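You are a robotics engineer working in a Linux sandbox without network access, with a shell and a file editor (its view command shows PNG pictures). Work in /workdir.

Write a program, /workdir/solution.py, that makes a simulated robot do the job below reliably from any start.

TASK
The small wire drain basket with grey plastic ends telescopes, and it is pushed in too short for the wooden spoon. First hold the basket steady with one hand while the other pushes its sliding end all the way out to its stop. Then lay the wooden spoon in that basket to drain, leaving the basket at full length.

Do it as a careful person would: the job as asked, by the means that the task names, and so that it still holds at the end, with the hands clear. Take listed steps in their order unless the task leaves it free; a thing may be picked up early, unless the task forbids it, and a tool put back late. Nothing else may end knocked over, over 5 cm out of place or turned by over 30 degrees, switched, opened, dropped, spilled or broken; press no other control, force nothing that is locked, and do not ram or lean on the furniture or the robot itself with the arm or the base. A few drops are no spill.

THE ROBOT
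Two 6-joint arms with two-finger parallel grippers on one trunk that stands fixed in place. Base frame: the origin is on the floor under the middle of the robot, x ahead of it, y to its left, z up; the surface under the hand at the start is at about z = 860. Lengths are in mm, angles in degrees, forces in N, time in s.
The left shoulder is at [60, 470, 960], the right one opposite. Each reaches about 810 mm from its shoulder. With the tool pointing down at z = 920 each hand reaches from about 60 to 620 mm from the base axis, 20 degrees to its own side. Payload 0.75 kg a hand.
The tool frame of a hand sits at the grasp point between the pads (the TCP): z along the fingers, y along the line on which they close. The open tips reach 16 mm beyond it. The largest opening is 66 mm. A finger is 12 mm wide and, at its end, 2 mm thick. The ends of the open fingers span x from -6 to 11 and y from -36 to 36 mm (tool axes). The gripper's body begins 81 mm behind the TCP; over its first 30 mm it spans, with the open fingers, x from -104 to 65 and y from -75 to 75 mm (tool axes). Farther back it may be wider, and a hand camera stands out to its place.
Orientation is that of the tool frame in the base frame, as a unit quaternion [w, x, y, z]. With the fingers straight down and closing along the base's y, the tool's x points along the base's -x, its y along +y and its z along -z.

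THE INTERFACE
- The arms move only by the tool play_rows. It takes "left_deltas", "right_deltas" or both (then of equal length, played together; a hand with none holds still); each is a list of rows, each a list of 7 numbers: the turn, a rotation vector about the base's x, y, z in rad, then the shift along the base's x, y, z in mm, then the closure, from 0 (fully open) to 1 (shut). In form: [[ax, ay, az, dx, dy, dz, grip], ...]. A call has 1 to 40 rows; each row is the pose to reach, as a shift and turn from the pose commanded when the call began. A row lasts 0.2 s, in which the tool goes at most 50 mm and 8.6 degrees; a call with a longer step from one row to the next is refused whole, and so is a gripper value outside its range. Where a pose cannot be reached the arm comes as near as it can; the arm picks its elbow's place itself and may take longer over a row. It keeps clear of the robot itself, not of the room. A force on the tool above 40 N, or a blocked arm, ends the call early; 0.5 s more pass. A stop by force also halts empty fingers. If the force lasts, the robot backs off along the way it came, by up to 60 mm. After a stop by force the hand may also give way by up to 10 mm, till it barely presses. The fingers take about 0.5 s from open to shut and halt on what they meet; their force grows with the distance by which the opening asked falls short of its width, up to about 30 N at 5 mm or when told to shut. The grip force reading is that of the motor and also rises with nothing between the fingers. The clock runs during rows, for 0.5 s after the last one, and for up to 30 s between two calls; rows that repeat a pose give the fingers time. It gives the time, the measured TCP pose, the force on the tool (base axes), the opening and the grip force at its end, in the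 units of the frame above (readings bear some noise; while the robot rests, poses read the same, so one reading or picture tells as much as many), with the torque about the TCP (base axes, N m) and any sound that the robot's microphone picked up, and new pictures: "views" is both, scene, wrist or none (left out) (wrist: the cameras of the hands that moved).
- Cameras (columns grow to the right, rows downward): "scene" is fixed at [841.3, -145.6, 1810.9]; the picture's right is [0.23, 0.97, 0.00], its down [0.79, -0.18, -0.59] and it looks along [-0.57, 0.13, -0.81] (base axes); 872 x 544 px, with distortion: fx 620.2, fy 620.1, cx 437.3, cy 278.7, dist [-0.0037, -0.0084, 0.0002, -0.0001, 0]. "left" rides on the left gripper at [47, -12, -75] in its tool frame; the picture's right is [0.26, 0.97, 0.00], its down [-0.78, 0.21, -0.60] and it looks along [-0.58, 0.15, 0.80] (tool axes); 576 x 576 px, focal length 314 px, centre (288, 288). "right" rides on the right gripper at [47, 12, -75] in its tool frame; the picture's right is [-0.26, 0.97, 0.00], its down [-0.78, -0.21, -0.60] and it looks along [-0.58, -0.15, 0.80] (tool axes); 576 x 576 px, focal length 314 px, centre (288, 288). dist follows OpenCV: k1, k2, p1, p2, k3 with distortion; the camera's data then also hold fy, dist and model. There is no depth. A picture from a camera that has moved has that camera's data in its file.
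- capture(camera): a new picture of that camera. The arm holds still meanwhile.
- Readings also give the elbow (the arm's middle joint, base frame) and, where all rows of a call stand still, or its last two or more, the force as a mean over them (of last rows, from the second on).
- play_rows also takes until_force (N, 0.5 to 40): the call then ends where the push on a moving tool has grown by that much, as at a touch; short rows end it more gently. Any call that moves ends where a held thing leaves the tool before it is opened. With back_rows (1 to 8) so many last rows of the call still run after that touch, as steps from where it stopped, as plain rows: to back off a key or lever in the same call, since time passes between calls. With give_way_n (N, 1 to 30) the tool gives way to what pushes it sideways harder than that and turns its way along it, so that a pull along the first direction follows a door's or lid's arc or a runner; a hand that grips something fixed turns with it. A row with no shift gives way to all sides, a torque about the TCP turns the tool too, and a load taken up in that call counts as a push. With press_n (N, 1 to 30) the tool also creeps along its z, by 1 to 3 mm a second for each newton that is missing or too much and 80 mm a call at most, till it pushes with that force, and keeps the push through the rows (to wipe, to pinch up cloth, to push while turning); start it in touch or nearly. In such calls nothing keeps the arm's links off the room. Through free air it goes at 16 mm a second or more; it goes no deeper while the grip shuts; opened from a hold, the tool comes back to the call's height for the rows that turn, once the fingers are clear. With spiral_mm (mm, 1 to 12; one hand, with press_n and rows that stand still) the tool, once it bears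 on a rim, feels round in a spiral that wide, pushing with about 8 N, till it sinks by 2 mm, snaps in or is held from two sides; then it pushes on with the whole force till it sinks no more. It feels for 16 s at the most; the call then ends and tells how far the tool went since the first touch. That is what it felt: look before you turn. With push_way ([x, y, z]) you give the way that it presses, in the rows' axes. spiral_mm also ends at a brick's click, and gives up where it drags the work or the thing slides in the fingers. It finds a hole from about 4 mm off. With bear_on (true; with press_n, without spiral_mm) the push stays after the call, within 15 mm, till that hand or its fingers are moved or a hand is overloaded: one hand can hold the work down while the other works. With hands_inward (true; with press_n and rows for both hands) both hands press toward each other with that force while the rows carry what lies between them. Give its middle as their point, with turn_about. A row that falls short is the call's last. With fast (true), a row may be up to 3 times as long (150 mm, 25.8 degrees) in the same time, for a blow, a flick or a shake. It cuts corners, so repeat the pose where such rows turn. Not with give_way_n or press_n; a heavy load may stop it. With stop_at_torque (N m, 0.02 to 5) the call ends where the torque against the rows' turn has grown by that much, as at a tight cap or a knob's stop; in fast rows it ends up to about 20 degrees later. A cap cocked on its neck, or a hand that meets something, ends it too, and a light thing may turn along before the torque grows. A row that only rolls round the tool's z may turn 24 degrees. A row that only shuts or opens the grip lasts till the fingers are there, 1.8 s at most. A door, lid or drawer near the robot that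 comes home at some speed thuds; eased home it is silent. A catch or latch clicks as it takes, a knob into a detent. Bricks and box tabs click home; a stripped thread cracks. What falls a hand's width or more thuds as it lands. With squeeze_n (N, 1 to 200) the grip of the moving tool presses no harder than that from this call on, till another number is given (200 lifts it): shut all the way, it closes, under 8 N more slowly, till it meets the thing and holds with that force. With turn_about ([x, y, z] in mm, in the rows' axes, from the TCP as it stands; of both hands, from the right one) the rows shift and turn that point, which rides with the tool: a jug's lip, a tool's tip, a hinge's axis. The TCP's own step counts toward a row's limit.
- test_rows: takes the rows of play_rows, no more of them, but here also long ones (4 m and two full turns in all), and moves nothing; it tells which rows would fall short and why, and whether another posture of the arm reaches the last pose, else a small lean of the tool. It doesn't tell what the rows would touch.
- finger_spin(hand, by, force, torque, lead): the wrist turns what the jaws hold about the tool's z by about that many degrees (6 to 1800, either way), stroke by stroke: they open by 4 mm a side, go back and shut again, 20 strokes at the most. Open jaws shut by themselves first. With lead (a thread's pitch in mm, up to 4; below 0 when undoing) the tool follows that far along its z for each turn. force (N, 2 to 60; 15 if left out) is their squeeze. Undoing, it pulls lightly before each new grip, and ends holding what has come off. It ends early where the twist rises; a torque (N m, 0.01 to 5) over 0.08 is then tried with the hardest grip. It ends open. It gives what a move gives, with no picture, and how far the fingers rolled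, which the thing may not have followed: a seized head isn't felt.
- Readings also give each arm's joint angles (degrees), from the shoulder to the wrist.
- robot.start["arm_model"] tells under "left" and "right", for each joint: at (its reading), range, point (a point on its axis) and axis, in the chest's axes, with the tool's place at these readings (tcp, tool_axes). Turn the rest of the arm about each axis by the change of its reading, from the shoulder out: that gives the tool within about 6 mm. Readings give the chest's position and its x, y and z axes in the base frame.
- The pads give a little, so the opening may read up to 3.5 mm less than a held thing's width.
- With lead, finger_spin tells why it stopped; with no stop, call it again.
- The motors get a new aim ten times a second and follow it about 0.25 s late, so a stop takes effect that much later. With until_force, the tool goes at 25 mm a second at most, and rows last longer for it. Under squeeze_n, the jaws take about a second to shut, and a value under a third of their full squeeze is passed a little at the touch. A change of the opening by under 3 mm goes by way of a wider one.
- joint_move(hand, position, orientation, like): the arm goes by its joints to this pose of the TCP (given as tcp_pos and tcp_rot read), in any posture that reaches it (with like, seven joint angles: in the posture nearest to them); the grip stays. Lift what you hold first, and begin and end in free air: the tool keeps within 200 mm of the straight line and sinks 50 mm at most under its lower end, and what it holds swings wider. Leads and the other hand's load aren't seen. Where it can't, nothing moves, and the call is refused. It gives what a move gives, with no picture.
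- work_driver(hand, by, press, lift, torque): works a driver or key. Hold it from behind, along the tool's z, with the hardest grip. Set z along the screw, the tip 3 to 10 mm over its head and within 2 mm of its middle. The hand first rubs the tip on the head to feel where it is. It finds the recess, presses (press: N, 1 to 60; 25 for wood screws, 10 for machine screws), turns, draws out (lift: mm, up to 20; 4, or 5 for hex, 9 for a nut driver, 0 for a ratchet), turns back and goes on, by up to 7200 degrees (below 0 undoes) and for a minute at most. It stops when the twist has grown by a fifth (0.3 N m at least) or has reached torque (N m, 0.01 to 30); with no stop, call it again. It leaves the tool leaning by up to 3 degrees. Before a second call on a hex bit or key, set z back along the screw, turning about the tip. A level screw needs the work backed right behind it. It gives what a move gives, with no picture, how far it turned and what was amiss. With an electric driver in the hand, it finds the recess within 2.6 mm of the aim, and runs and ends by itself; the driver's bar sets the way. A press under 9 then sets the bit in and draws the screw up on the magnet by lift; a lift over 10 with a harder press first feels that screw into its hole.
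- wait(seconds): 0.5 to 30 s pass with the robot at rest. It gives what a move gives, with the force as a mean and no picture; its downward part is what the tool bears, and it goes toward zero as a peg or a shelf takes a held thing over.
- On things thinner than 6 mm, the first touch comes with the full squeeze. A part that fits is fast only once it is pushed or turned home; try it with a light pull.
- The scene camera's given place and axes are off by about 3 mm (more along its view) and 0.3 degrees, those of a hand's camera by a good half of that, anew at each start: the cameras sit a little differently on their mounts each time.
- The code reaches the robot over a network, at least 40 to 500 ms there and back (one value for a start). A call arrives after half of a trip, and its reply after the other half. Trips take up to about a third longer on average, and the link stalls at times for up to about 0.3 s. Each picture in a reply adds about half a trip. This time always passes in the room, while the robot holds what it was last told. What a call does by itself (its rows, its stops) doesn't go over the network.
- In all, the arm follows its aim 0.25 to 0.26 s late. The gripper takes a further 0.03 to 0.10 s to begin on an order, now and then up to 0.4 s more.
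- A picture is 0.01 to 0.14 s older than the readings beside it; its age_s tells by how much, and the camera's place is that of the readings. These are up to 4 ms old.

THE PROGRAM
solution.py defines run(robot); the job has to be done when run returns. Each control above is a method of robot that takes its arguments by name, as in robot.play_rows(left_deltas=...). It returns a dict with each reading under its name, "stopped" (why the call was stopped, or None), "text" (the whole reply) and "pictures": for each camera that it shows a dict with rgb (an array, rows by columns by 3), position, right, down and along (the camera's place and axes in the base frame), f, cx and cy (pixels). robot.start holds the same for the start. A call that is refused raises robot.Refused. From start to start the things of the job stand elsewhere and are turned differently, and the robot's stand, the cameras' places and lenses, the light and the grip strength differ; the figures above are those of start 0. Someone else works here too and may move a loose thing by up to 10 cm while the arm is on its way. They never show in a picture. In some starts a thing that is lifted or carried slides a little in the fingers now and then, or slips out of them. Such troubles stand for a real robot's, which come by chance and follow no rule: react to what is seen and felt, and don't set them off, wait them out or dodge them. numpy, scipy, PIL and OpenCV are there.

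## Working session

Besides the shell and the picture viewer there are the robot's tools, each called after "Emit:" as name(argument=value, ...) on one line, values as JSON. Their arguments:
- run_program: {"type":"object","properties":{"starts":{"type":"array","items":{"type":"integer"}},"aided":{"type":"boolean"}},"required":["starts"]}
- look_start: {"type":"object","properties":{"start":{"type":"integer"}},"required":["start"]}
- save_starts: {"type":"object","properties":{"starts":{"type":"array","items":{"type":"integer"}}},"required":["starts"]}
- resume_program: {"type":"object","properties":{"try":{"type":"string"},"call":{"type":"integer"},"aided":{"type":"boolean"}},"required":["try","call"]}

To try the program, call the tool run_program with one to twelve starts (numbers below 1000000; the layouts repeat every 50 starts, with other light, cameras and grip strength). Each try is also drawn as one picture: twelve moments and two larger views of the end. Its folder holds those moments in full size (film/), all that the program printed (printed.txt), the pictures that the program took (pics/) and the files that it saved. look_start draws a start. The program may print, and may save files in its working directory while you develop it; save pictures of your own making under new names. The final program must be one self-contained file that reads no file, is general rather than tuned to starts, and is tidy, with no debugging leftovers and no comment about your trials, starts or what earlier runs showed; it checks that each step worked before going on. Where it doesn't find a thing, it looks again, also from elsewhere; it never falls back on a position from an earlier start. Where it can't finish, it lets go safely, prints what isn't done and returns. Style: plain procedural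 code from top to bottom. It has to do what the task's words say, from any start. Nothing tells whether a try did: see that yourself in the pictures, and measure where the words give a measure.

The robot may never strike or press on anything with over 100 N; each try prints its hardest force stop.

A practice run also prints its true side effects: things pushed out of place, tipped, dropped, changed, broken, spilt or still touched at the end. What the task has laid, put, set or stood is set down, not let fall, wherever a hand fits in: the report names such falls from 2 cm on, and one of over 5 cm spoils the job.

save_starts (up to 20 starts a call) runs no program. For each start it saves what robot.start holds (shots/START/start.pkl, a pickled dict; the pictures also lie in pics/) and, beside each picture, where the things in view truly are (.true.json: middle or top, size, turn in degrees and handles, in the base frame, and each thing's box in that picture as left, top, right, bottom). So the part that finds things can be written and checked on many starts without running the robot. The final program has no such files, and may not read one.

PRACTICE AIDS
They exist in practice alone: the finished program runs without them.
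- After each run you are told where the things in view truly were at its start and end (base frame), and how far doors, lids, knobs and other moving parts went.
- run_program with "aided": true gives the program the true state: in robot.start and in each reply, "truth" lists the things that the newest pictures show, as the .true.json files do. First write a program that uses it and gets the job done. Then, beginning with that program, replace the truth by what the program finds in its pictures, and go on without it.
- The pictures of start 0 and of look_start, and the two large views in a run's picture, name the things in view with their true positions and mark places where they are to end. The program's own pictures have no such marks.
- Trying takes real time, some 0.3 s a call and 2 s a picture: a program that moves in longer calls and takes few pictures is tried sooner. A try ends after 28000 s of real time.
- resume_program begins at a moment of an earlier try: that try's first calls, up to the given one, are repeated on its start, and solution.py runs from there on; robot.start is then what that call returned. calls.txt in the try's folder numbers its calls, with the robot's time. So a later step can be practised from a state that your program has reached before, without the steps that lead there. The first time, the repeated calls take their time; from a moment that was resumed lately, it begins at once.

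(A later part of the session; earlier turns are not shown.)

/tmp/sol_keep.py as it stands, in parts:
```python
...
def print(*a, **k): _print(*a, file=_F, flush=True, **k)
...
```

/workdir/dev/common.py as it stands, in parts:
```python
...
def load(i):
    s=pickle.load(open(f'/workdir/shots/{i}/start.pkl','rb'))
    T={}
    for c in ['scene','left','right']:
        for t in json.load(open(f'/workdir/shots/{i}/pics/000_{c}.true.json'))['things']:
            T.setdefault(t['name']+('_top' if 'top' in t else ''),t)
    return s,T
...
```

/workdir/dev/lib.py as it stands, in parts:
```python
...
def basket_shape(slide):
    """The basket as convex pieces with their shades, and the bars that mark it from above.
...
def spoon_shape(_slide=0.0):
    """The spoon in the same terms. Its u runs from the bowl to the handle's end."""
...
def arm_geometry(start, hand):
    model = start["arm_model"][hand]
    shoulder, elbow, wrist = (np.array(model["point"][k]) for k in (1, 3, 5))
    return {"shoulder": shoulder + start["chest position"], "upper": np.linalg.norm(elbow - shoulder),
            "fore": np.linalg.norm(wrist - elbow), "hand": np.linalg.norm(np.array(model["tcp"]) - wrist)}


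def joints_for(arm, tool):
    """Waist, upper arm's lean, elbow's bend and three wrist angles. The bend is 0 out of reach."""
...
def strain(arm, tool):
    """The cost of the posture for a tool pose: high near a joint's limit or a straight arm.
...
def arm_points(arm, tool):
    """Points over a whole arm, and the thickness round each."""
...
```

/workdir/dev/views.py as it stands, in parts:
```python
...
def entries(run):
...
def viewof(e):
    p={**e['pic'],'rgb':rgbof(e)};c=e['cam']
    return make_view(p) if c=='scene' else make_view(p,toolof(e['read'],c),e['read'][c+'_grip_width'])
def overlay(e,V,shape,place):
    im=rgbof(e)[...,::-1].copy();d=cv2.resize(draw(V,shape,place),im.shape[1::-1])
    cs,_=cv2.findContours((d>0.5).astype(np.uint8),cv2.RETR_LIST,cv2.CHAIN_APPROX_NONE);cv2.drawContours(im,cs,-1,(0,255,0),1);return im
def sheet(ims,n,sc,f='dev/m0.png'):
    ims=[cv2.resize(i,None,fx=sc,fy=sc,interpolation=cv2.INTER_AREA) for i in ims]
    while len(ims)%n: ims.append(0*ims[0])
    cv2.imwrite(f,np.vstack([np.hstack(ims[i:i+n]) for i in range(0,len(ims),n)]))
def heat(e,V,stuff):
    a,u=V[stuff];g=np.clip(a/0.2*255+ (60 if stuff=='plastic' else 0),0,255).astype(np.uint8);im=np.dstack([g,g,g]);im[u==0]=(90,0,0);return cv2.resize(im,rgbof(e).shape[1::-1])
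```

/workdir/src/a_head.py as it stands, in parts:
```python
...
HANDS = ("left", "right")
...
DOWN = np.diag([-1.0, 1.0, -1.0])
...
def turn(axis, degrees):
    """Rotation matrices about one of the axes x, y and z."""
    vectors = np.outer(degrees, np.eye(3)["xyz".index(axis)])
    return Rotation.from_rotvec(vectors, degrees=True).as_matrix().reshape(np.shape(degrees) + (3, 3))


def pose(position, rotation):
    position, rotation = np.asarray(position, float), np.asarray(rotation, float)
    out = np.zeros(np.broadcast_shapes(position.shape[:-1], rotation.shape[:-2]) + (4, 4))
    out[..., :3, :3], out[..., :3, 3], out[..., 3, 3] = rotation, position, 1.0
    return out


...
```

Emit:
run_program(starts=[1,6,7,9,10,11,12,13,16,18,20,21], aided=true)

```text
start 1: the program ran to its end; ended at 196 s after 86 calls; force stops 0; side effects: none; picture: runs/016_start1/film.png
truly, at the start (base frame, mm): drain basket middle [522.0, 82.0, 900.0], turned -92.0 degrees; drain basket sliding end middle [519.0, -17.0, 894.0], slid to -0.0 (shut 0.0, open 110.0); wooden spoon middle [315.0, -14.0, 869.0], turned -108.0 degrees; drain basket top [521.0, 40.0, 871.0], turned -92.0 degrees; dishcloth middle [584.0, 630.0, 863.0]; toaster browning dial middle [652.0, -60.0, 898.0], turned to 100.0 degrees (shut 0.0, open 250.0); small plate middle [597.0, -400.0, 876.0], turned -160.0 degrees; toaster cancel button middle [655.0, 0.0, 898.0], slid to -0.0 (shut 0.0, open 2.0)
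truly, at the end (base frame, mm): drain basket middle [520.0, 79.0, 900.0], turned -92.0 degrees; drain basket sliding end middle [513.0, -130.0, 894.0], slid to 110.0 (shut 0.0, open 110.0); wooden spoon middle [500.0, -48.0, 879.0], turned -106.0 degrees; drain basket top [518.0, 37.0, 871.0], turned -92.0 degrees; small plate middle [597.0, -400.0, 876.0], turned -160.0 degrees; small plate middle [598.0, -400.0, 870.0], turned 180.0 degrees
truly, parts that move: drain basket sliding end slides from 0 (shut) to 110 (open) mm: -0 at the start, -0.3 to 110 on the way, 110 at the end; toaster browning dial turns from 0 (shut) to 250 (open) degrees: 100 at the start, 100 to 100 on the way, 100 at the end; toaster cancel button slides from 0 (shut) to 2 (open) mm: -0 at the start, -0 to -0 on the way, -0 at the end; toaster lever slides from 0 (shut) to 76 (open) mm: -0 at the start, -0 to -0 on the way, -0 at the end; tea drawer slides from 0 (shut) to 420 (open) mm: 0 at the start, 0 to 0 on the way, 0 at the end

start 6: the program ran to its end; ended at 187 s after 90 calls; force stops 0; side effects: none; picture: runs/016_start6/film.png
truly, at the start (base frame, mm): drain basket middle [488.0, 10.0, 900.0], turned 87.0 degrees; drain basket sliding end middle [493.0, 109.0, 894.0], slid to -0.0 (shut 0.0, open 110.0); wooden spoon middle [276.0, -64.0, 869.0], turned -90.0 degrees; drain basket top [490.0, 52.0, 871.0], turned 87.0 degrees; toaster browning dial middle [602.0, -10.0, 898.0], turned to 100.0 degrees (shut 0.0, open 250.0); slice of bread middle [580.0, 516.0, 873.0]; bread plate middle [580.0, 515.0, 870.0], turned 180.0 degrees; rice jar lid middle [735.0, 175.0, 1002.0], turned 180.0 degrees
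truly, at the end (base frame, mm): drain basket middle [474.0, 19.0, 900.0], turned 87.0 degrees; drain basket sliding end middle [483.0, 228.0, 894.0], slid to 110.0 (shut 0.0, open 110.0); wooden spoon middle [468.0, 117.0, 876.0], turned -97.0 degrees; drain basket top [476.0, 61.0, 871.0], turned 87.0 degrees; small plate middle [547.0, -350.0, 876.0], turned -160.0 degrees; slice of bread middle [580.0, 516.0, 873.0]; small plate middle [548.0, -350.0, 870.0], turned 180.0 degrees; bread plate middle [580.0, 515.0, 870.0], turned 180.0 degrees; dishcloth middle [534.0, 681.0, 863.0]
truly, parts that move: drain basket sliding end slides from 0 (shut) to 110 (open) mm: -0 at the start, -0.4 to 110 on the way, 110 at the end; toaster browning dial turns from 0 (shut) to 250 (open) degrees: 100 at the start, 100 to 100 on the way, 100 at the end; toaster lever slides from 0 (shut) to 76 (open) mm: -0 at the start, -0 to -0 on the way, -0 at the end; toaster cancel button slides from 0 (shut) to 2 (open) mm: -0 at the start, -0 to -0 on the way, -0 at the end; tea drawer slides from 0 (shut) to 420 (open) mm: 0 at the start, 0 to 0 on the way, 0 at the end

start 7: the program ran to its end; ended at 209 s after 107 calls; force stops 0; side effects: none; picture: runs/016_start7/film.png
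truly, at the start (base frame, mm): drain basket middle [500.0, -94.0, 900.0], turned 98.0 degrees; drain basket sliding end middle [487.0, 4.0, 894.0], slid to -0.0 (shut 0.0, open 110.0); wooden spoon middle [326.0, -164.0, 869.0], turned -90.0 degrees; drain basket top [494.0, -52.0, 871.0], turned 98.0 degrees; toaster browning dial middle [651.0, -110.0, 898.0], turned to 100.0 degrees (shut 0.0, open 250.0); toaster cancel button middle [655.0, -50.0, 898.0], slid to -0.0 (shut 0.0, open 2.0)
truly, at the end (base frame, mm): drain basket middle [469.0, -143.0, 900.0], turned 92.0 degrees; drain basket sliding end middle [461.0, 66.0, 894.0], slid to 110.0 (shut 0.0, open 110.0); wooden spoon middle [448.0, -59.0, 877.0], turned -90.0 degrees; drain basket top [468.0, -101.0, 871.0], turned 92.0 degrees; small plate middle [597.0, -450.0, 876.0], turned -160.0 degrees; small plate middle [598.0, -450.0, 870.0], turned 180.0 degrees
truly, parts that move: drain basket sliding end slides from 0 (shut) to 110 (open) mm: -0 at the start, -0 to 110 on the way, 110 at the end; toaster browning dial turns from 0 (shut) to 250 (open) degrees: 100 at the start, 100 to 100 on the way, 100 at the end; toaster cancel button slides from 0 (shut) to 2 (open) mm: -0 at the start, -0 to -0 on the way, -0 at the end; toaster lever slides from 0 (shut) to 76 (open) mm: -0 at the start, -0 to -0 on the way, -0 at the end; tea drawer slides from 0 (shut) to 420 (open) mm: 0 at the start, 0 to 0 on the way, 0 at the end

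start 9: the program ran to its end; ended at 1063 s after 278 calls; force stops 0; side effects: none; picture: runs/016_start9/film.png
truly, at the start (base frame, mm): drain basket middle [464.0, -35.0, 900.0], turned 106.0 degrees; drain basket sliding end middle [435.0, 60.0, 894.0], slid to -0.0 (shut 0.0, open 110.0); wooden spoon middle [246.0, -144.0, 869.0], turned -105.0 degrees; drain basket top [452.0, 6.0, 871.0], turned 106.0 degrees; toaster cancel button middle [605.0, -100.0, 898.0], slid to -0.0 (shut 0.0, open 2.0); toaster browning dial middle [602.0, -160.0, 898.0], turned to 100.0 degrees (shut 0.0, open 250.0)
truly, at the end (base frame, mm): drain basket middle [460.0, -28.0, 900.0], turned 106.0 degrees; drain basket sliding end middle [403.0, 173.0, 894.0], slid to 110.0 (shut 0.0, open 110.0); wooden spoon middle [440.0, 43.0, 879.0], turned -81.0 degrees; drain basket top [449.0, 13.0, 871.0], turned 106.0 degrees; small plate middle [547.0, -500.0, 876.0], turned -160.0 degrees; dishcloth middle [534.0, 531.0, 863.0]; small plate middle [548.0, -500.0, 870.0], turned 180.0 degrees; slice of bread middle [580.0, 366.0, 873.0]; bread plate middle [580.0, 365.0, 870.0], turned 180.0 degrees
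truly, parts that move: drain basket sliding end slides from 0 (shut) to 110 (open) mm: -0 at the start, -0.1 to 110 on the way, 110 at the end; toaster cancel button slides from 0 (shut) to 2 (open) mm: -0 at the start, -0 to -0 on the way, -0 at the end; toaster browning dial turns from 0 (shut) to 250 (open) degrees: 100 at the start, 100 to 100 on the way, 100 at the end; toaster lever slides from 0 (shut) to 76 (open) mm: -0 at the start, -0 to -0 on the way, -0 at the end; tea drawer slides from 0 (shut) to 420 (open) mm: 0 at the start, 0 to 0 on the way, 0 at the end

start 10: the program ran to its end; ended at 566 s after 192 calls; force stops 0; side effects: none; picture: runs/016_start10/film.png
truly, at the start (base frame, mm): drain basket middle [441.0, 130.0, 900.0], turned -105.0 degrees; drain basket sliding end middle [415.0, 34.0, 894.0], slid to -0.0 (shut 0.0, open 110.0); wooden spoon middle [237.0, -135.0, 869.0], turned -97.0 degrees; drain basket top [430.0, 89.0, 871.0], turned -105.0 degrees; toaster browning dial middle [601.0, -110.0, 898.0], turned to 100.0 degrees (shut 0.0, open 250.0); toaster cancel button middle [605.0, -50.0, 898.0], slid to -0.0 (shut 0.0, open 2.0)
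truly, at the end (base frame, mm): drain basket middle [434.0, 56.0, 900.0], turned -108.0 degrees; drain basket sliding end middle [371.0, -143.0, 894.0], slid to 110.0 (shut 0.0, open 110.0); wooden spoon middle [409.0, -34.0, 878.0], turned 81.0 degrees; drain basket top [421.0, 15.0, 871.0], turned -108.0 degrees; small plate middle [547.0, -450.0, 876.0], turned -160.0 degrees; small plate middle [548.0, -450.0, 870.0], turned 180.0 degrees; dishcloth middle [534.0, 580.0, 863.0]; slice of bread middle [580.0, 416.0, 873.0]; bread plate middle [580.0, 415.0, 870.0], turned 180.0 degrees
truly, parts that move: drain basket sliding end slides from 0 (shut) to 110 (open) mm: -0 at the start, -0.2 to 110 on the way, 110 at the end; toaster browning dial turns from 0 (shut) to 250 (open) degrees: 100 at the start, 100 to 100 on the way, 100 at the end; toaster cancel button slides from 0 (shut) to 2 (open) mm: -0 at the start, -0 to -0 on the way, -0 at the end; toaster lever slides from 0 (shut) to 76 (open) mm: -0 at the start, -0 to -0 on the way, -0 at the end; tea drawer slides from 0 (shut) to 420 (open) mm: 0 at the start, 0 to 0 on the way, 0 at the end; cup drawer slides from 0 (shut) to 420 (open) mm: 0 at the start, 0 to 0 on the way, 0 at the end

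start 11: the program ran to its end; ended at 166 s after 91 calls; force stops 0; side effects: none; picture: runs/016_start11/film.png
truly, at the start (base frame, mm): drain basket middle [526.0, 93.0, 900.0], turned 83.0 degrees; drain basket sliding end middle [539.0, 191.0, 894.0], slid to -0.0 (shut 0.0, open 110.0); wooden spoon middle [336.0, 8.0, 869.0], turned -86.0 degrees; drain basket top [532.0, 135.0, 871.0], turned 83.0 degrees; slice of bread middle [630.0, 516.0, 873.0]; bread plate middle [630.0, 515.0, 870.0], turned 180.0 degrees; dishcloth middle [584.0, 681.0, 863.0]; small plate middle [597.0, -350.0, 876.0], turned -160.0 degrees; small plate middle [598.0, -350.0, 870.0], turned 180.0 degrees
truly, at the end (base frame, mm): drain basket middle [522.0, 100.0, 900.0], turned 83.0 degrees; drain basket sliding end middle [547.0, 308.0, 894.0], slid to 110.0 (shut 0.0, open 110.0); wooden spoon middle [516.0, 195.0, 878.0], turned -98.0 degrees; drain basket top [527.0, 142.0, 871.0], turned 83.0 degrees; small plate middle [597.0, -350.0, 876.0], turned -160.0 degrees; small plate middle [598.0, -350.0, 870.0], turned 180.0 degrees; slice of bread middle [630.0, 516.0, 873.0]; bread plate middle [630.0, 515.0, 870.0], turned 180.0 degrees; dishcloth middle [584.0, 681.0, 863.0]
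truly, parts that move: drain basket sliding end slides from 0 (shut) to 110 (open) mm: -0 at the start, -0.2 to 110 on the way, 110 at the end; toaster lever slides from 0 (shut) to 76 (open) mm: -0 at the start, -0 to -0 on the way, -0 at the end; toaster cancel button slides from 0 (shut) to 2 (open) mm: -0 at the start, -0 to -0 on the way, -0 at the end; toaster browning dial turns from 0 (shut) to 250 (open) degrees: 100 at the start, 100 to 100 on the way, 100 at the end

start 12: the program ran to its end; ended at 247 s after 107 calls; force stops 0; side effects: none; picture: runs/016_start12/film.png
truly, at the start (base frame, mm): drain basket middle [489.0, 176.0, 900.0], turned 84.0 degrees; drain basket sliding end middle [499.0, 274.0, 894.0], slid to -0.0 (shut 0.0, open 110.0); wooden spoon middle [326.0, -64.0, 869.0], turned -90.0 degrees; drain basket top [494.0, 218.0, 871.0], turned 84.0 degrees; small plate middle [597.0, -350.0, 876.0], turned -160.0 degrees; small plate middle [598.0, -350.0, 870.0], turned 180.0 degrees
truly, at the end (base frame, mm): drain basket middle [484.0, 175.0, 900.0], turned 103.0 degrees; drain basket sliding end middle [438.0, 379.0, 894.0], slid to 109.8 (shut 0.0, open 110.0); wooden spoon middle [457.0, 270.0, 876.0], turned -78.0 degrees; drain basket top [474.0, 216.0, 871.0], turned 103.0 degrees; small plate middle [597.0, -350.0, 876.0], turned -160.0 degrees; small plate middle [598.0, -350.0, 870.0], turned 180.0 degrees; slice of bread middle [630.0, 516.0, 873.0]; bread plate middle [630.0, 515.0, 870.0], turned 180.0 degrees; dishcloth middle [584.0, 681.0, 863.0]
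truly, parts that move: drain basket sliding end slides from 0 (shut) to 110 (open) mm: -0 at the start, -0.3 to 110 on the way, 109.8 at the end; toaster browning dial turns from 0 (shut) to 250 (open) degrees: 100 at the start, 100 to 100 on the way, 100 at the end; toaster cancel button slides from 0 (shut) to 2 (open) mm: -0 at the start, -0 to -0 on the way, -0 at the end; toaster lever slides from 0 (shut) to 76 (open) mm: -0 at the start, -0 to -0 on the way, -0 at the end

start 13: the program ran to its end; ended at 241 s after 109 calls; force stops 0; side effects: none; picture: runs/016_start13/film.png
truly, at the start (base frame, mm): drain basket middle [488.0, 25.0, 900.0], turned 88.0 degrees; drain basket sliding end middle [491.0, 124.0, 894.0], slid to -0.0 (shut 0.0, open 110.0); wooden spoon middle [289.0, -106.0, 869.0], turned -100.0 degrees; drain basket top [489.0, 67.0, 871.0], turned 88.0 degrees; toaster browning dial middle [602.0, -60.0, 898.0], turned to 100.0 degrees (shut 0.0, open 250.0); toaster cancel button middle [605.0, 0.0, 898.0], slid to -0.0 (shut 0.0, open 2.0)
truly, at the end (base frame, mm): drain basket middle [462.0, 47.0, 900.0], turned 81.0 degrees; drain basket sliding end middle [496.0, 253.0, 894.0], slid to 110.0 (shut 0.0, open 110.0); wooden spoon middle [487.0, 139.0, 876.0], turned -91.0 degrees; drain basket top [469.0, 88.0, 871.0], turned 81.0 degrees; small plate middle [547.0, -400.0, 876.0], turned -160.0 degrees; small plate middle [548.0, -400.0, 870.0], turned 180.0 degrees; bread plate middle [580.0, 465.0, 870.0], turned 180.0 degrees
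truly, parts that move: drain basket sliding end slides from 0 (shut) to 110 (open) mm: -0 at the start, -0.3 to 110 on the way, 110 at the end; toaster browning dial turns from 0 (shut) to 250 (open) degrees: 100 at the start, 100 to 100 on the way, 100 at the end; toaster cancel button slides from 0 (shut) to 2 (open) mm: -0 at the start, -0 to -0 on the way, -0 at the end; toaster lever slides from 0 (shut) to 76 (open) mm: -0 at the start, -0 to -0 on the way, -0 at the end; tea drawer slides from 0 (shut) to 420 (open) mm: 0 at the start, 0 to 0 on the way, 0 at the end

start 16: the program ran to its end; ended at 341 s after 142 calls; force stops 0; side effects: none; picture: runs/016_start16/film.png
truly, at the start (base frame, mm): drain basket middle [455.0, -31.0, 900.0], turned 89.0 degrees; drain basket sliding end middle [458.0, 68.0, 894.0], slid to -0.0 (shut 0.0, open 110.0); wooden spoon middle [251.0, -103.0, 869.0], turned -108.0 degrees; drain basket top [456.0, 11.0, 871.0], turned 89.0 degrees; toaster browning dial middle [602.0, -60.0, 898.0], turned to 100.0 degrees (shut 0.0, open 250.0); toaster cancel button middle [605.0, 0.0, 898.0], slid to -0.0 (shut 0.0, open 2.0)
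truly, at the end (base frame, mm): drain basket middle [453.0, -25.0, 900.0], turned 88.0 degrees; drain basket sliding end middle [462.0, 184.0, 894.0], slid to 110.0 (shut 0.0, open 110.0); wooden spoon middle [442.0, 71.0, 877.0], turned -99.0 degrees; drain basket top [455.0, 17.0, 871.0], turned 88.0 degrees; small plate middle [547.0, -400.0, 876.0], turned -160.0 degrees; small plate middle [548.0, -400.0, 870.0], turned 180.0 degrees
truly, parts that move: drain basket sliding end slides from 0 (shut) to 110 (open) mm: -0 at the start, -0.5 to 110 on the way, 110 at the end; toaster browning dial turns from 0 (shut) to 250 (open) degrees: 100 at the start, 100 to 100 on the way, 100 at the end; toaster cancel button slides from 0 (shut) to 2 (open) mm: -0 at the start, -0 to -0 on the way, -0 at the end; toaster lever slides from 0 (shut) to 76 (open) mm: -0 at the start, -0 to -0 on the way, -0 at the end; tea drawer slides from 0 (shut) to 420 (open) mm: 0 at the start, 0 to 0 on the way, 0 at the end

start 18: the program ran to its end; ended at 191 s after 87 calls; force stops 0; side effects: none; picture: runs/016_start18/film.png
truly, at the start (base frame, mm): drain basket middle [467.0, 141.0, 900.0], turned -94.0 degrees; drain basket sliding end middle [459.0, 42.0, 894.0], slid to -0.0 (shut 0.0, open 110.0); wooden spoon middle [266.0, -118.0, 869.0], turned -84.0 degrees; drain basket top [464.0, 99.0, 871.0], turned -94.0 degrees; toaster browning dial middle [602.0, -110.0, 898.0], turned to 100.0 degrees (shut 0.0, open 250.0); toaster cancel button middle [605.0, -50.0, 898.0], slid to -0.0 (shut 0.0, open 2.0)
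truly, at the end (base frame, mm): drain basket middle [456.0, 134.0, 900.0], turned -95.0 degrees; drain basket sliding end middle [438.0, -74.0, 894.0], slid to 110.0 (shut 0.0, open 110.0); wooden spoon middle [428.0, 39.0, 876.0], turned -94.0 degrees; drain basket top [453.0, 92.0, 871.0], turned -95.0 degrees; small plate middle [547.0, -450.0, 876.0], turned -160.0 degrees; small plate middle [548.0, -450.0, 870.0], turned 180.0 degrees; dishcloth middle [534.0, 581.0, 863.0]; slice of bread middle [580.0, 416.0, 873.0]; bread plate middle [580.0, 415.0, 870.0], turned 180.0 degrees
truly, parts that move: drain basket sliding end slides from 0 (shut) to 110 (open) mm: -0 at the start, -0 to 110 on the way, 110 at the end; toaster browning dial turns from 0 (shut) to 250 (open) degrees: 100 at the start, 100 to 100 on the way, 100 at the end; toaster cancel button slides from 0 (shut) to 2 (open) mm: -0 at the start, -0 to -0 on the way, -0 at the end; toaster lever slides from 0 (shut) to 76 (open) mm: -0 at the start, -0 to -0 on the way, -0 at the end; tea drawer slides from 0 (shut) to 420 (open) mm: 0 at the start, 0 to 0 on the way, 0 at the end

start 20: the program ran to its end; ended at 226 s after 104 calls; force stops 0; side effects: none; picture: runs/016_start20/film.png
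truly, at the start (base frame, mm): drain basket middle [489.0, 90.0, 900.0], turned 102.0 degrees; drain basket sliding end middle [468.0, 186.0, 894.0], slid to -0.0 (shut 0.0, open 110.0); wooden spoon middle [285.0, -116.0, 869.0], turned -95.0 degrees; drain basket top [480.0, 131.0, 871.0], turned 102.0 degrees; small plate middle [597.0, -400.0, 876.0], turned -160.0 degrees; small plate middle [598.0, -400.0, 870.0], turned 180.0 degrees
truly, at the end (base frame, mm): drain basket middle [486.0, 93.0, 900.0], turned 102.0 degrees; drain basket sliding end middle [443.0, 298.0, 894.0], slid to 110.0 (shut 0.0, open 110.0); wooden spoon middle [473.0, 194.0, 878.0], turned -67.0 degrees; drain basket top [477.0, 135.0, 871.0], turned 102.0 degrees; small plate middle [597.0, -400.0, 876.0], turned -160.0 degrees; small plate middle [598.0, -400.0, 870.0], turned 180.0 degrees; slice of bread middle [630.0, 466.0, 873.0]; bread plate middle [630.0, 465.0, 870.0], turned 180.0 degrees
truly, parts that move: drain basket sliding end slides from 0 (shut) to 110 (open) mm: -0 at the start, -0 to 110 on the way, 110 at the end; toaster browning dial turns from 0 (shut) to 250 (open) degrees: 100 at the start, 100 to 100 on the way, 100 at the end; toaster cancel button slides from 0 (shut) to 2 (open) mm: -0 at the start, -0 to -0 on the way, -0 at the end; toaster lever slides from 0 (shut) to 76 (open) mm: -0 at the start, -0 to -0 on the way, -0 at the end; tea drawer slides from 0 (shut) to 420 (open) mm: 0 at the start, 0 to 0 on the way, 0 at the end; cutlery drawer slides from 0 (shut) to 420 (open) mm: 0 at the start, 0 to 0 on the way, 0 at the end

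start 21: the program ran to its end; ended at 162 s after 88 calls; force stops 0; side effects: none; picture: runs/016_start21/film.png
truly, at the start (base frame, mm): drain basket middle [460.0, 31.0, 900.0], turned 103.0 degrees; drain basket sliding end middle [438.0, 127.0, 894.0], slid to -0.0 (shut 0.0, open 110.0); wooden spoon middle [267.0, -91.0, 869.0], turned -94.0 degrees; drain basket top [451.0, 72.0, 871.0], turned 103.0 degrees; toaster browning dial middle [602.0, -10.0, 898.0], turned to 100.0 degrees (shut 0.0, open 250.0); toaster cancel button middle [605.0, 50.0, 898.0], slid to -0.0 (shut 0.0, open 2.0); slice of bread middle [580.0, 516.0, 873.0]; bread plate middle [580.0, 515.0, 870.0], turned 180.0 degrees; rice jar lid middle [735.0, 175.0, 1002.0], turned 180.0 degrees
truly, at the end (base frame, mm): drain basket middle [452.0, 34.0, 900.0], turned 103.0 degrees; drain basket sliding end middle [405.0, 238.0, 894.0], slid to 110.0 (shut 0.0, open 110.0); wooden spoon middle [426.0, 129.0, 876.0], turned -77.0 degrees; drain basket top [442.0, 75.0, 871.0], turned 103.0 degrees; small plate middle [547.0, -350.0, 876.0], turned -160.0 degrees; small plate middle [548.0, -350.0, 870.0], turned 180.0 degrees; slice of bread middle [580.0, 516.0, 873.0]; bread plate middle [580.0, 515.0, 870.0], turned 180.0 degrees
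truly, parts that move: drain basket sliding end slides from 0 (shut) to 110 (open) mm: -0 at the start, -0 to 110 on the way, 110 at the end; toaster browning dial turns from 0 (shut) to 250 (open) degrees: 100 at the start, 100 to 100 on the way, 100 at the end; toaster cancel button slides from 0 (shut) to 2 (open) mm: -0 at the start, -0 to -0 on the way, -0 at the end; toaster lever slides from 0 (shut) to 76 (open) mm: -0 at the start, -0 to -0 on the way, -0 at the end; tea drawer slides from 0 (shut) to 420 (open) mm: 0 at the start, 0 to 0 on the way, 0 at the end; cutlery drawer slides from 0 (shut) to 420 (open) mm: 0 at the start, 0 to 0 on the way, 0 at the end
```

```bash
cd /workdir; python3 dev/brief.py 016; grep -il thud runs/016*/debug.txt
```

```text
1: fb-0/0.90 fs0.98 r48 r48 EXT l c1.0 w66 [0 0 0] h31 bk4 fb110/0.84 fs0.98 MV r c4.4 bed g16 l16 lo0.53 ag0.53 relT S500,-48,879,-106,7 fb110/0.80 fs0.96 Done.
6: fb0/0.85 fs0.94 r37 r37 EXT r c0.4 w0 [0 0 0] h31 bk7 fb109/0.83 fs0.94 MV l c0.3 bed g16 l16 relT S468,117,876,-97,1 fb109/0.81 fs0.89 Done.
7: fb-0/0.69 fs0.91 r42 r42 EXT r c0.9 w66 [0 0 0] lo0.30 ag0.69 fb-0/0.67 fs0.78 r14 r14 EXT r c1.1 w66 [0 0 0] h30 bk4 fb110/0.69 fs0.77 MV r c3.2 bed g17 l16 relT S448,-59,877,-90,4 fb110/0.65 fs0.77 Done.
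9: fb-3/0.16 fb17/0.17 fb-0/0.93 fs0.81 r45 r45 EXT r c0.7 w0 [0 0 0] h31 bk8 fb118/0.06 fb-5/0.18 fb110/0.91 fs0.82 MV l c2.7 bed g16 l16 relT S440,43,879,-81,3 fb118/0.07 fb-5/0.17 fb110/0.87 fs0.56 MV l c0.4 bed lo0.55 ag0.55 relF S440,43,879,-81,3 fb118/0.06 fb-5/0.17 fb110/0.86 fs0.58 MV l c1.6 bed lo0.33 ag0.44 relF S440,43,879,-81,3 fb118/0.07 fb-5/0.17 fb110/0.87 fs0.57 MV l c1.9 bed lo0.53 ag0.53 relF S440,43,879,-81,3 fb118/0.06 fb-5/0.18 fb110/0.86 fs0.57 MV l c2.0 bed ag0.69 relF S440,43,879,-81,3 fb118/0.07 fb-5/0.17 fb110/0.86 fs0.57 MV r c2.7 spot lo0.60 ag0.62 relF S440,43,879,-81,3 fb118/0.06 fb-5/0.18 fb110/0.86 fs0.58 MV l c2.8 bed lo0.57 ag0.57 relF S440,43,879,-81,3 fb118/0.07 fb-5/0.17 fb110/0.86 fs0.56 MV l c3.1 bed lo0.44 ag0.49 relF S440,43,879,-81,3 fb118/0.06 fb-5/0.17 fb110/0.86 fs0.55 MV l c3.1 bed lo0.37 ag0.77 relF S440,43,879,-81,3 fb118/0.05 fb-5/0.16 fb110/0.86 fs0.57 MV l c3.4 bed lo0.56 ag0.56 relF S440,43,879,-81,3 fb118/0.05 fb-5/0.16 fb110/0.85 fs0.56 MV l c3.5 bed ag0.69 relF S440,43,879,-81,3 fb118/0.05 fb-5/0.16 fb110/0.86 fs0.56 MV l c3.5 bed lo0.56 ag0.56 relF S440,43,879,-81,3 fb118/0.05 fb-5/0.17 fb110/0.86 fs0.56 MV r c3.6 spot lo0.64 ag0.64 relF S440,43,879,-81,3 Not done: laying the spoon in the basket. All attempts are used up.
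10: fb1/0.87 fs0.52 r113 r113 EXT l c0.9 w66 [0 0 0] lo0.39 ag0.93 fb-0/0.86 fs0.51 r105 r105 EXT l c0.8 w0 [0 0 0] h31 bk7 fb110/0.77 fs0.56 MV l c2.1 bed lo0.40 ag0.49 relF S237,-135,869,-97,0 fb110/0.77 fs0.50 MV l c2.6 bed lo0.41 ag0.42 relF S237,-135,869,-97,0 fb110/0.77 fs0.51 MV l c2.9 bed lo0.55 ag0.53 relF S237,-135,869,-97,0 fb110/0.78 fs0.52 MV l c3.0 bed lo0.48 ag0.48 relF S237,-135,869,-97,0 fb110/0.78 fs0.59 MV l c2.2 bed lo0.53 ag0.53 relF S237,-135,869,-97,0 fb110/0.78 fs0.51 MV l c3.3 bed ag0.77 relF S237,-135,869,-97,0 fb110/0.78 fs0.53 MV r c3.8 bed ag0.67 relF S237,-135,869,-97,0 fb110/0.75 fs0.59 MV l c3.4 bed lo0.53 ag0.53 relF S237,-135,869,-97,0 fb110/0.77 fs0.50 fs0.92 MV r c3.5 bed g16 l16 relT S409,-34,878,81,5 fb110/0.66 fs0.78 Done.
11: fb-0/0.87 fs0.96 r14 r14 EXT r c2.0 w0 [0 0 0] h29 bk5 fb109/0.88 fs0.96 MV l c0.6 bed g16 l16 relT S516,195,878,-98,4 fb109/0.83 fs0.86 Done.
12: fb-0/0.70 fs0.90 r-42 r26 EXT r c5.3 w0 [0 0 21] ag0.79 fb2/0.75 fs0.90 r-55 r26 EXT r c8.0 w0 [-60.3 -3.4 8.3] h31 bk8 fb112/0.75 fs0.89 MV l c0.6 bed g16 l16 ag0.65 relT S457,270,876,-78,1 fb112/0.70 fs0.74 Done.
13: fb0/0.89 fs0.96 r26 r26 EXT r c0.4 w0 [0 0 0] ag0.74 fb0/0.89 fs0.96 r-14 r16 EXT r c2.7 w0 [4.8 -28.6 -2.6] h31 bk3 fb110/0.89 fs0.96 MV l c2.4 bed g16 l16 relT S487,139,876,-91,2 fb110/0.85 fs0.92 Done.
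16: fb0/0.88 fs0.92 r49 r49 EXT r c0.4 w0 [0 0 0] h31 ag0.90 bk5 fb111/0.88 fs0.92 MV l c1.6 bed ag0.98 g17 STOP[69]the held thing left the tool; the commanded p l0. relF S245,-96,869,-102,0 fb111/0.88 fs0.94 MV l c0.8 bed ag0.96 g16 STOP[94]the held thing left the tool; the commanded p l0. relF S243,-91,869,-102,0 fb111/0.88 fs0.94 MV l c2.0 bed ag0.96 g16 l16 relT S442,71,877,-99,3 fb111/0.82 fs0.84 Done.
18: fb0/0.85 fs0.95 ag0.95 r61 r61 EXT l c0.9 w66 [0 0 0] h30 bk7 fb111/0.84 fs0.95 MV l c1.2 bed g16 l16 lo0.63 ag0.63 relT S428,39,876,-94,2 fb111/0.78 fs0.90 Done.
20: fb0/0.86 fs0.95 r29 r29 EXT r c0.7 w0 [0 0 0] h31 bk5 fb110/0.85 fs0.95 MV l c1.6 bed lo0.42 ag0.93 relF S320,-154,869,-95,0 fb110/0.86 fs0.96 MV l c4.5 bed g16 l16 lo0.63 ag0.63 relT S473,194,878,-67,7 fb110/0.81 fs0.93 Done.
21: fb0/0.83 fs0.96 r59 r59 EXT r c0.5 w0 [0 0 0] h31 bk6 fb111/0.83 fs0.96 MV l c0.8 bed g16 l16 relT S426,129,876,-77,1 fb112/0.80 fs0.92 Done.
```

```bash
cd /workdir; export OMP_NUM_THREADS=1; cat > dev/sc.py <<'EOF'
import sys; sys.path.insert(0,'dev')
from views import *
ims=[]
for a in sys.argv[1:]:
    run,k=a.split(':');e=entries('runs/'+run)[int(k)];V=viewof(e)
    sh=basket_shape(e['place'][3]) if 'basket' in e['kind'] else spoon_shape()
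    print(run,k,e['cam'],e['kind'],e['place'].round(),round(e['match'],2))
    im=overlay(e,V,sh,e['place']);h=heat(e,V,sh['stuff'])
    ims+= [cv2.resize(i,(872,544)) if e['cam']=='scene' else cv2.copyMakeBorder(cv2.resize(i,(544,544)),0,0,0,328,cv2.BORDER_CONSTANT) for i in (im,h)]
sheet(ims,2,0.8)
EOF
python3 dev/sc.py 016_start9:0 016_start10:1; python3 - <<'EOF'
import sys; sys.path.insert(0,'dev')
from views import *
print([(i,e['cam'][0],e['kind'],round(e.get('match',0),2)) for i,e in enumerate(entries('runs/016_start9'))][:30])
EOF
```

```text
016_start9 0 scene scene_basket [545. 615. -89.  17.   0.   0.   0.] 0.17
016_start10 1 scene scene_spoon [195. 227.  90.   0.   0.   0.   0.] 0.52
[(0, 's', 'scene_basket', 0.17), (1, 'l', 'scene_basket', 0.93), (2, 's', 'scene_spoon', 0.81), (3, 'l', 'basket', 0.94), (4, 'r', 'basket', 0.94), (5, 'r', 'basket', 0.91), (6, 'r', 'basket', 0.88), (7, 'l', 'basket', 0.87), (8, 'l', 'basket', 0.83), (9, 's', 'scene_basket', 0.18), (10, 'l', 'scene_basket', 0.91), (11, 's', 'scene_spoon', 0.82), (12, 'l', 'spoon', 0.97), (13, 'l', 'spoon', 0.96), (14, 'l', 'spoon', 0.94), (15, 'l', 'basket', 0.86), (16, 'l', 'basket', 0.8), (17, 's', 'scene_basket', 0.17), (18, 'l', 'scene_basket', 0.87), (19, 's', 'scene_spoon', 0.56), (20, 'l', 'spoon', 0.55), (21, 's', 'scene_basket', 0.17), (22, 'l', 'scene_basket', 0.86), (23, 's', 'scene_spoon', 0.58), (24, 'l', 'spoon', 0.44), (25, 's', 'scene_basket', 0.17), (26, 'l', 'scene_basket', 0.87), (27, 's', 'scene_spoon', 0.57), (28, 'l', 'spoon', 0.53), (29, 's', 'scene_basket', 0.18)]
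```

View /workdir/dev/m0.png

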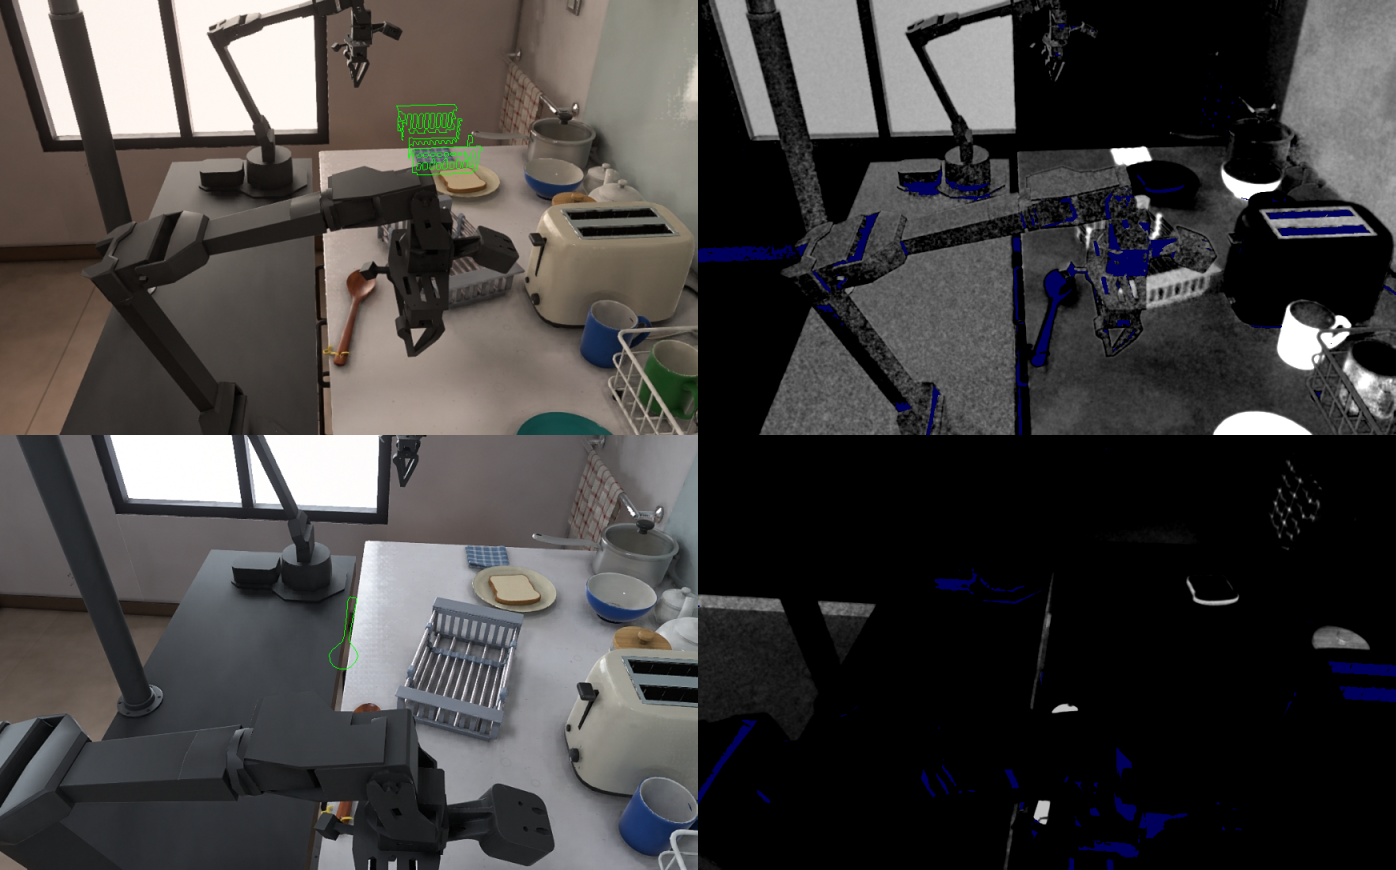

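```bash
cd /workdir; export OMP_NUM_THREADS=1; python3 - <<'EOF'
import sys; sys.path.insert(0,'dev')
from views import *
for i in range(40):
    s,T=load(i);p=s['pictures']['scene']
    arm={h:arm_geometry(s,h) for h in HANDS}
    print(i,np.round(p['position']).astype(int),[ (np.round(s[h+'_tcp_pos']).astype(int)).tolist() for h in HANDS],end=' | ' if i%2==0 else '\n')
print(arm)
EOF
```

```text
0 [ 841 -146 1811] [[295, 298, 1162], [301, -470, 1158]] | 1 [ 470  747 1818] [[270, 636, 1118], [311, -171, 1128]]
2 [ 853  386 1584] [[306, 180, 1127], [271, -103, 1127]] | 3 [ 802 -660 1580] [[279, 312, 1191], [301, -470, 1158]]
4 [ 628  413 1753] [[262, 124, 1156], [274, -93, 1127]] | 5 [ 227 -662 1818] [[297, 192, 1128], [301, -470, 1158]]
6 [ 776 -194 1660] [[339, 292, 1129], [286, -50, 1126]] | 7 [ 790  301 1607] [[277, 87, 1126], [312, -168, 1128]]
8 [ 550 -646 1833] [[282, 310, 1128], [301, -470, 1158]] | 9 [  188 -1013  1642] [[255, 139, 1160], [282, -71, 1126]]
10 [ 283 -686 1597] [[262, 125, 1128], [268, -113, 1127]] | 11 [ 918  -20 1805] [[386, 423, 1128], [300, -470, 1158]]
12 [ 586 -752 1626] [[296, 338, 1129], [300, -470, 1158]] | 13 [ 663  422 1688] [[276, 222, 1148], [281, -74, 1126]]
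14 [ 686 -434 1713] [[280, 75, 1126], [313, -165, 1128]] | 15 [ 709 -393 1776] [[270, 106, 1128], [270, -105, 1127]]
16 [ 690  413 1606] [[259, 131, 1160], [274, -95, 1127]] | 17 [-482  411 1496] [[278, 220, 1160], [286, -52, 1126]]
18 [ 709 -415 1682] [[266, 117, 1127], [275, -94, 1127]] | 19 [ 649  587 1531] [[278, 86, 1128], [308, -176, 1151]]
20 [-304  376 1558] [[313, 278, 1162], [300, -470, 1158]] | 21 [-169  366 1624] [[321, 269, 1128], [283, -66, 1126]]
22 [ 372 -748 1769] [[283, 309, 1163], [300, -471, 1159]] | 23 [-213 -438 1575] [[278, 84, 1127], [311, -170, 1127]]
24 [ 737  423 1722] [[286, 210, 1128], [288, -45, 1126]] | 25 [ 724  404 1649] [[324, 265, 1128], [280, -74, 1127]]
26 [ 880 -594 1578] [[342, 314, 1129], [301, -470, 1158]] | 27 [ 630  612 1581] [[295, 196, 1128], [283, -66, 1127]]
28 [ 211  683 1726] [[397, 470, 1122], [294, -196, 1128]] | 29 [ 902  409 1722] [[293, 201, 1128], [301, -470, 1159]]
30 [ 760 -242 1736] [[273, 100, 1127], [289, -205, 1128]] | 31 [ 278 -708 1644] [[279, 81, 1126], [272, -101, 1127]]
32 [ 627 -848 1562] [[320, 269, 1128], [300, -470, 1158]] | 33 [ 624 -368 1752] [[258, 133, 1148], [283, -66, 1126]]
34 [ 323 -740 1494] [[278, 84, 1127], [272, -102, 1127]] | 35 [ 889 -272 1588] [[275, 94, 1127], [309, -172, 1128]]
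36 [ 566 -931 1754] [[273, 100, 1127], [260, -129, 1128]] | 37 [  394 -1110  1696] [[281, 216, 1168], [282, -71, 1126]]
38 [ 746  466 1553] [[274, 97, 1127], [273, -98, 1127]] | 39 [ 598 -339 1768] [[296, 195, 1128], [283, -67, 1126]]
{'left': {'shoulder': array([ 59.9, 469.9, 959.7]), 'upper': np.float64(305.8198979791864), 'fore': np.float64(299.97581569186536), 'hand': np.float64(199.80985961658646)}, 'right': {'shoulder': array([  59.9, -470.1,  959.7]), 'upper': np.float64(305.88502742043454), 'fore': np.float64(299.9269911161715), 'hand': np.float64(199.71932805815266)}}
```

```bash
cd /workdir; export OMP_NUM_THREADS=1; cat > dev/t_park.py <<'EOF'
import sys; sys.path.insert(0,'dev')
from views import *
def hidden(arm,tool,eye,pts):
    P,th=arm_points(arm,tool)
    s=pts-eye;s/=np.linalg.norm(s,axis=1)[:,None];d=P-eye
    across=np.sqrt(np.maximum((d**2).sum(1)[:,None]-(d@s.T)**2,0))
    return (across<th[:,None]*0.7+15).any(0)
Z=np.array([[x,y,860] for x in range(220,601,38) for y in range(-300,421,40)])
for i in range(40):
    s,T=load(i);eye=np.array(s['pictures']['scene']['position']);out=[]
    for h,sg in (('left',1),('right',-1)):
        arm=arm_geometry(s,h);R=[]
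        for w,r,z in itertools.product((0,-20,20,40,60,80,-40),(240,200,160,300),(170,230)):
            t=pose(arm['shoulder']+[r*np.cos(np.radians(w)),sg*r*np.sin(np.radians(w)),z],turn('z',sg*w)@DOWN)
            if abs(t[1,3])>680: continue
            R.append((hidden(arm,t,eye,Z).mean()*100+float(strain(arm,t))*3+len(R)*0.01,w,r,z,float(strain(arm,t))))
        b=min(R);out.append(f"{h[0]} {R[0][0]:.0f}->{b[0]:.0f} w{b[1]} r{b[2]} z{b[3]} s{b[4]:.1f}" if R[0][0]>1 else '')
    if any(out): print(i,eye.round().astype(int),out)
print([(r,z,joints_for(arm,pose(arm['shoulder']+[r,0,z],DOWN)).round()[[1,2,4]].tolist(),round(float(strain(arm,pose(arm['shoulder']+[r,0,z],DOWN))),1)) for r in (160,200,240) for z in (110,140,170)])
EOF
python3 dev/t_park.py
```

```text
1 [ 470  747 1818] ['l 14->0 w40 r240 z170 s0.0', '']
5 [ 227 -662 1818] ['', 'r 16->0 w20 r300 z170 s0.0']
8 [ 550 -646 1833] ['', 'r 2->0 w0 r160 z170 s0.0']
9 [  188 -1013  1642] ['', 'r 74->0 w80 r200 z170 s0.0']
10 [ 283 -686 1597] ['', 'r 55->0 w40 r240 z170 s0.0']
12 [ 586 -752 1626] ['', 'r 5->0 w0 r200 z170 s0.0']
22 [ 372 -748 1769] ['', 'r 18->0 w40 r240 z170 s0.0']
28 [ 211  683 1726] ['l 42->0 w60 r240 z170 s0.0', '']
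31 [ 278 -708 1644] ['', 'r 45->0 w40 r240 z170 s0.0']
34 [ 323 -740 1494] ['', 'r 72->0 w40 r160 z170 s0.0']
36 [ 566 -931 1754] ['', 'r 9->0 w0 r160 z170 s0.0']
37 [  394 -1110  1696] ['', 'r 36->0 w60 r240 z170 s0.0']
[(160, 110, [-27.0, 110.0, 97.0], 0.0), (160, 140, [-26.0, 103.0, 102.0], 0.0), (160, 170, [-24.0, 97.0, 108.0], 0.0), (200, 110, [-19.0, 105.0, 94.0], 0.0), (200, 140, [-18.0, 99.0, 99.0], 0.0), (200, 170, [-17.0, 92.0, 105.0], 0.0), (240, 110, [-11.0, 99.0, 92.0], 0.0), (240, 140, [-11.0, 93.0, 98.0], 0.0), (240, 170, [-10.0, 87.0, 103.0], 0.0)]
```

```bash
cd /workdir; export OMP_NUM_THREADS=1; python3 - <<'EOF'
import sys; sys.path.insert(0,'dev')
from views import *
def ray(i,px,z):
    s,T=load(i);p=s['pictures']['scene'];d=np.array(p['along'])+(px[0]-p['cx'])/p['f']*np.array(p['right'])+(px[1]-p['cy'])/p['f']*np.array(p['down'])
    return (np.array(p['position'])+d*(z-p['position'][2])/d[2]).round()
print('wall foot 9',ray(9,(60/.8,252/.8),0),'counter corner',ray(9,(320/.8,151/.8),860))
print('wall foot 10',ray(10,(60/.8,(612-435)/.8),0),'counter corner',ray(10,(365/.8,(542-435)/.8),860))
ims=[cv2.cvtColor(load(i)[0]['pictures']['scene']['rgb'],cv2.COLOR_RGB2BGR) for i in (1,28,17,20)]
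sheet([cv2.resize(i,(872,544)) for i in ims],2,0.7)
EOF
```

```text
wall foot 9 [-1041.  1349.     0.] counter corner [203. 593. 860.]
wall foot 10 [-1399.  1341.     0.] counter corner [206. 650. 860.]
```

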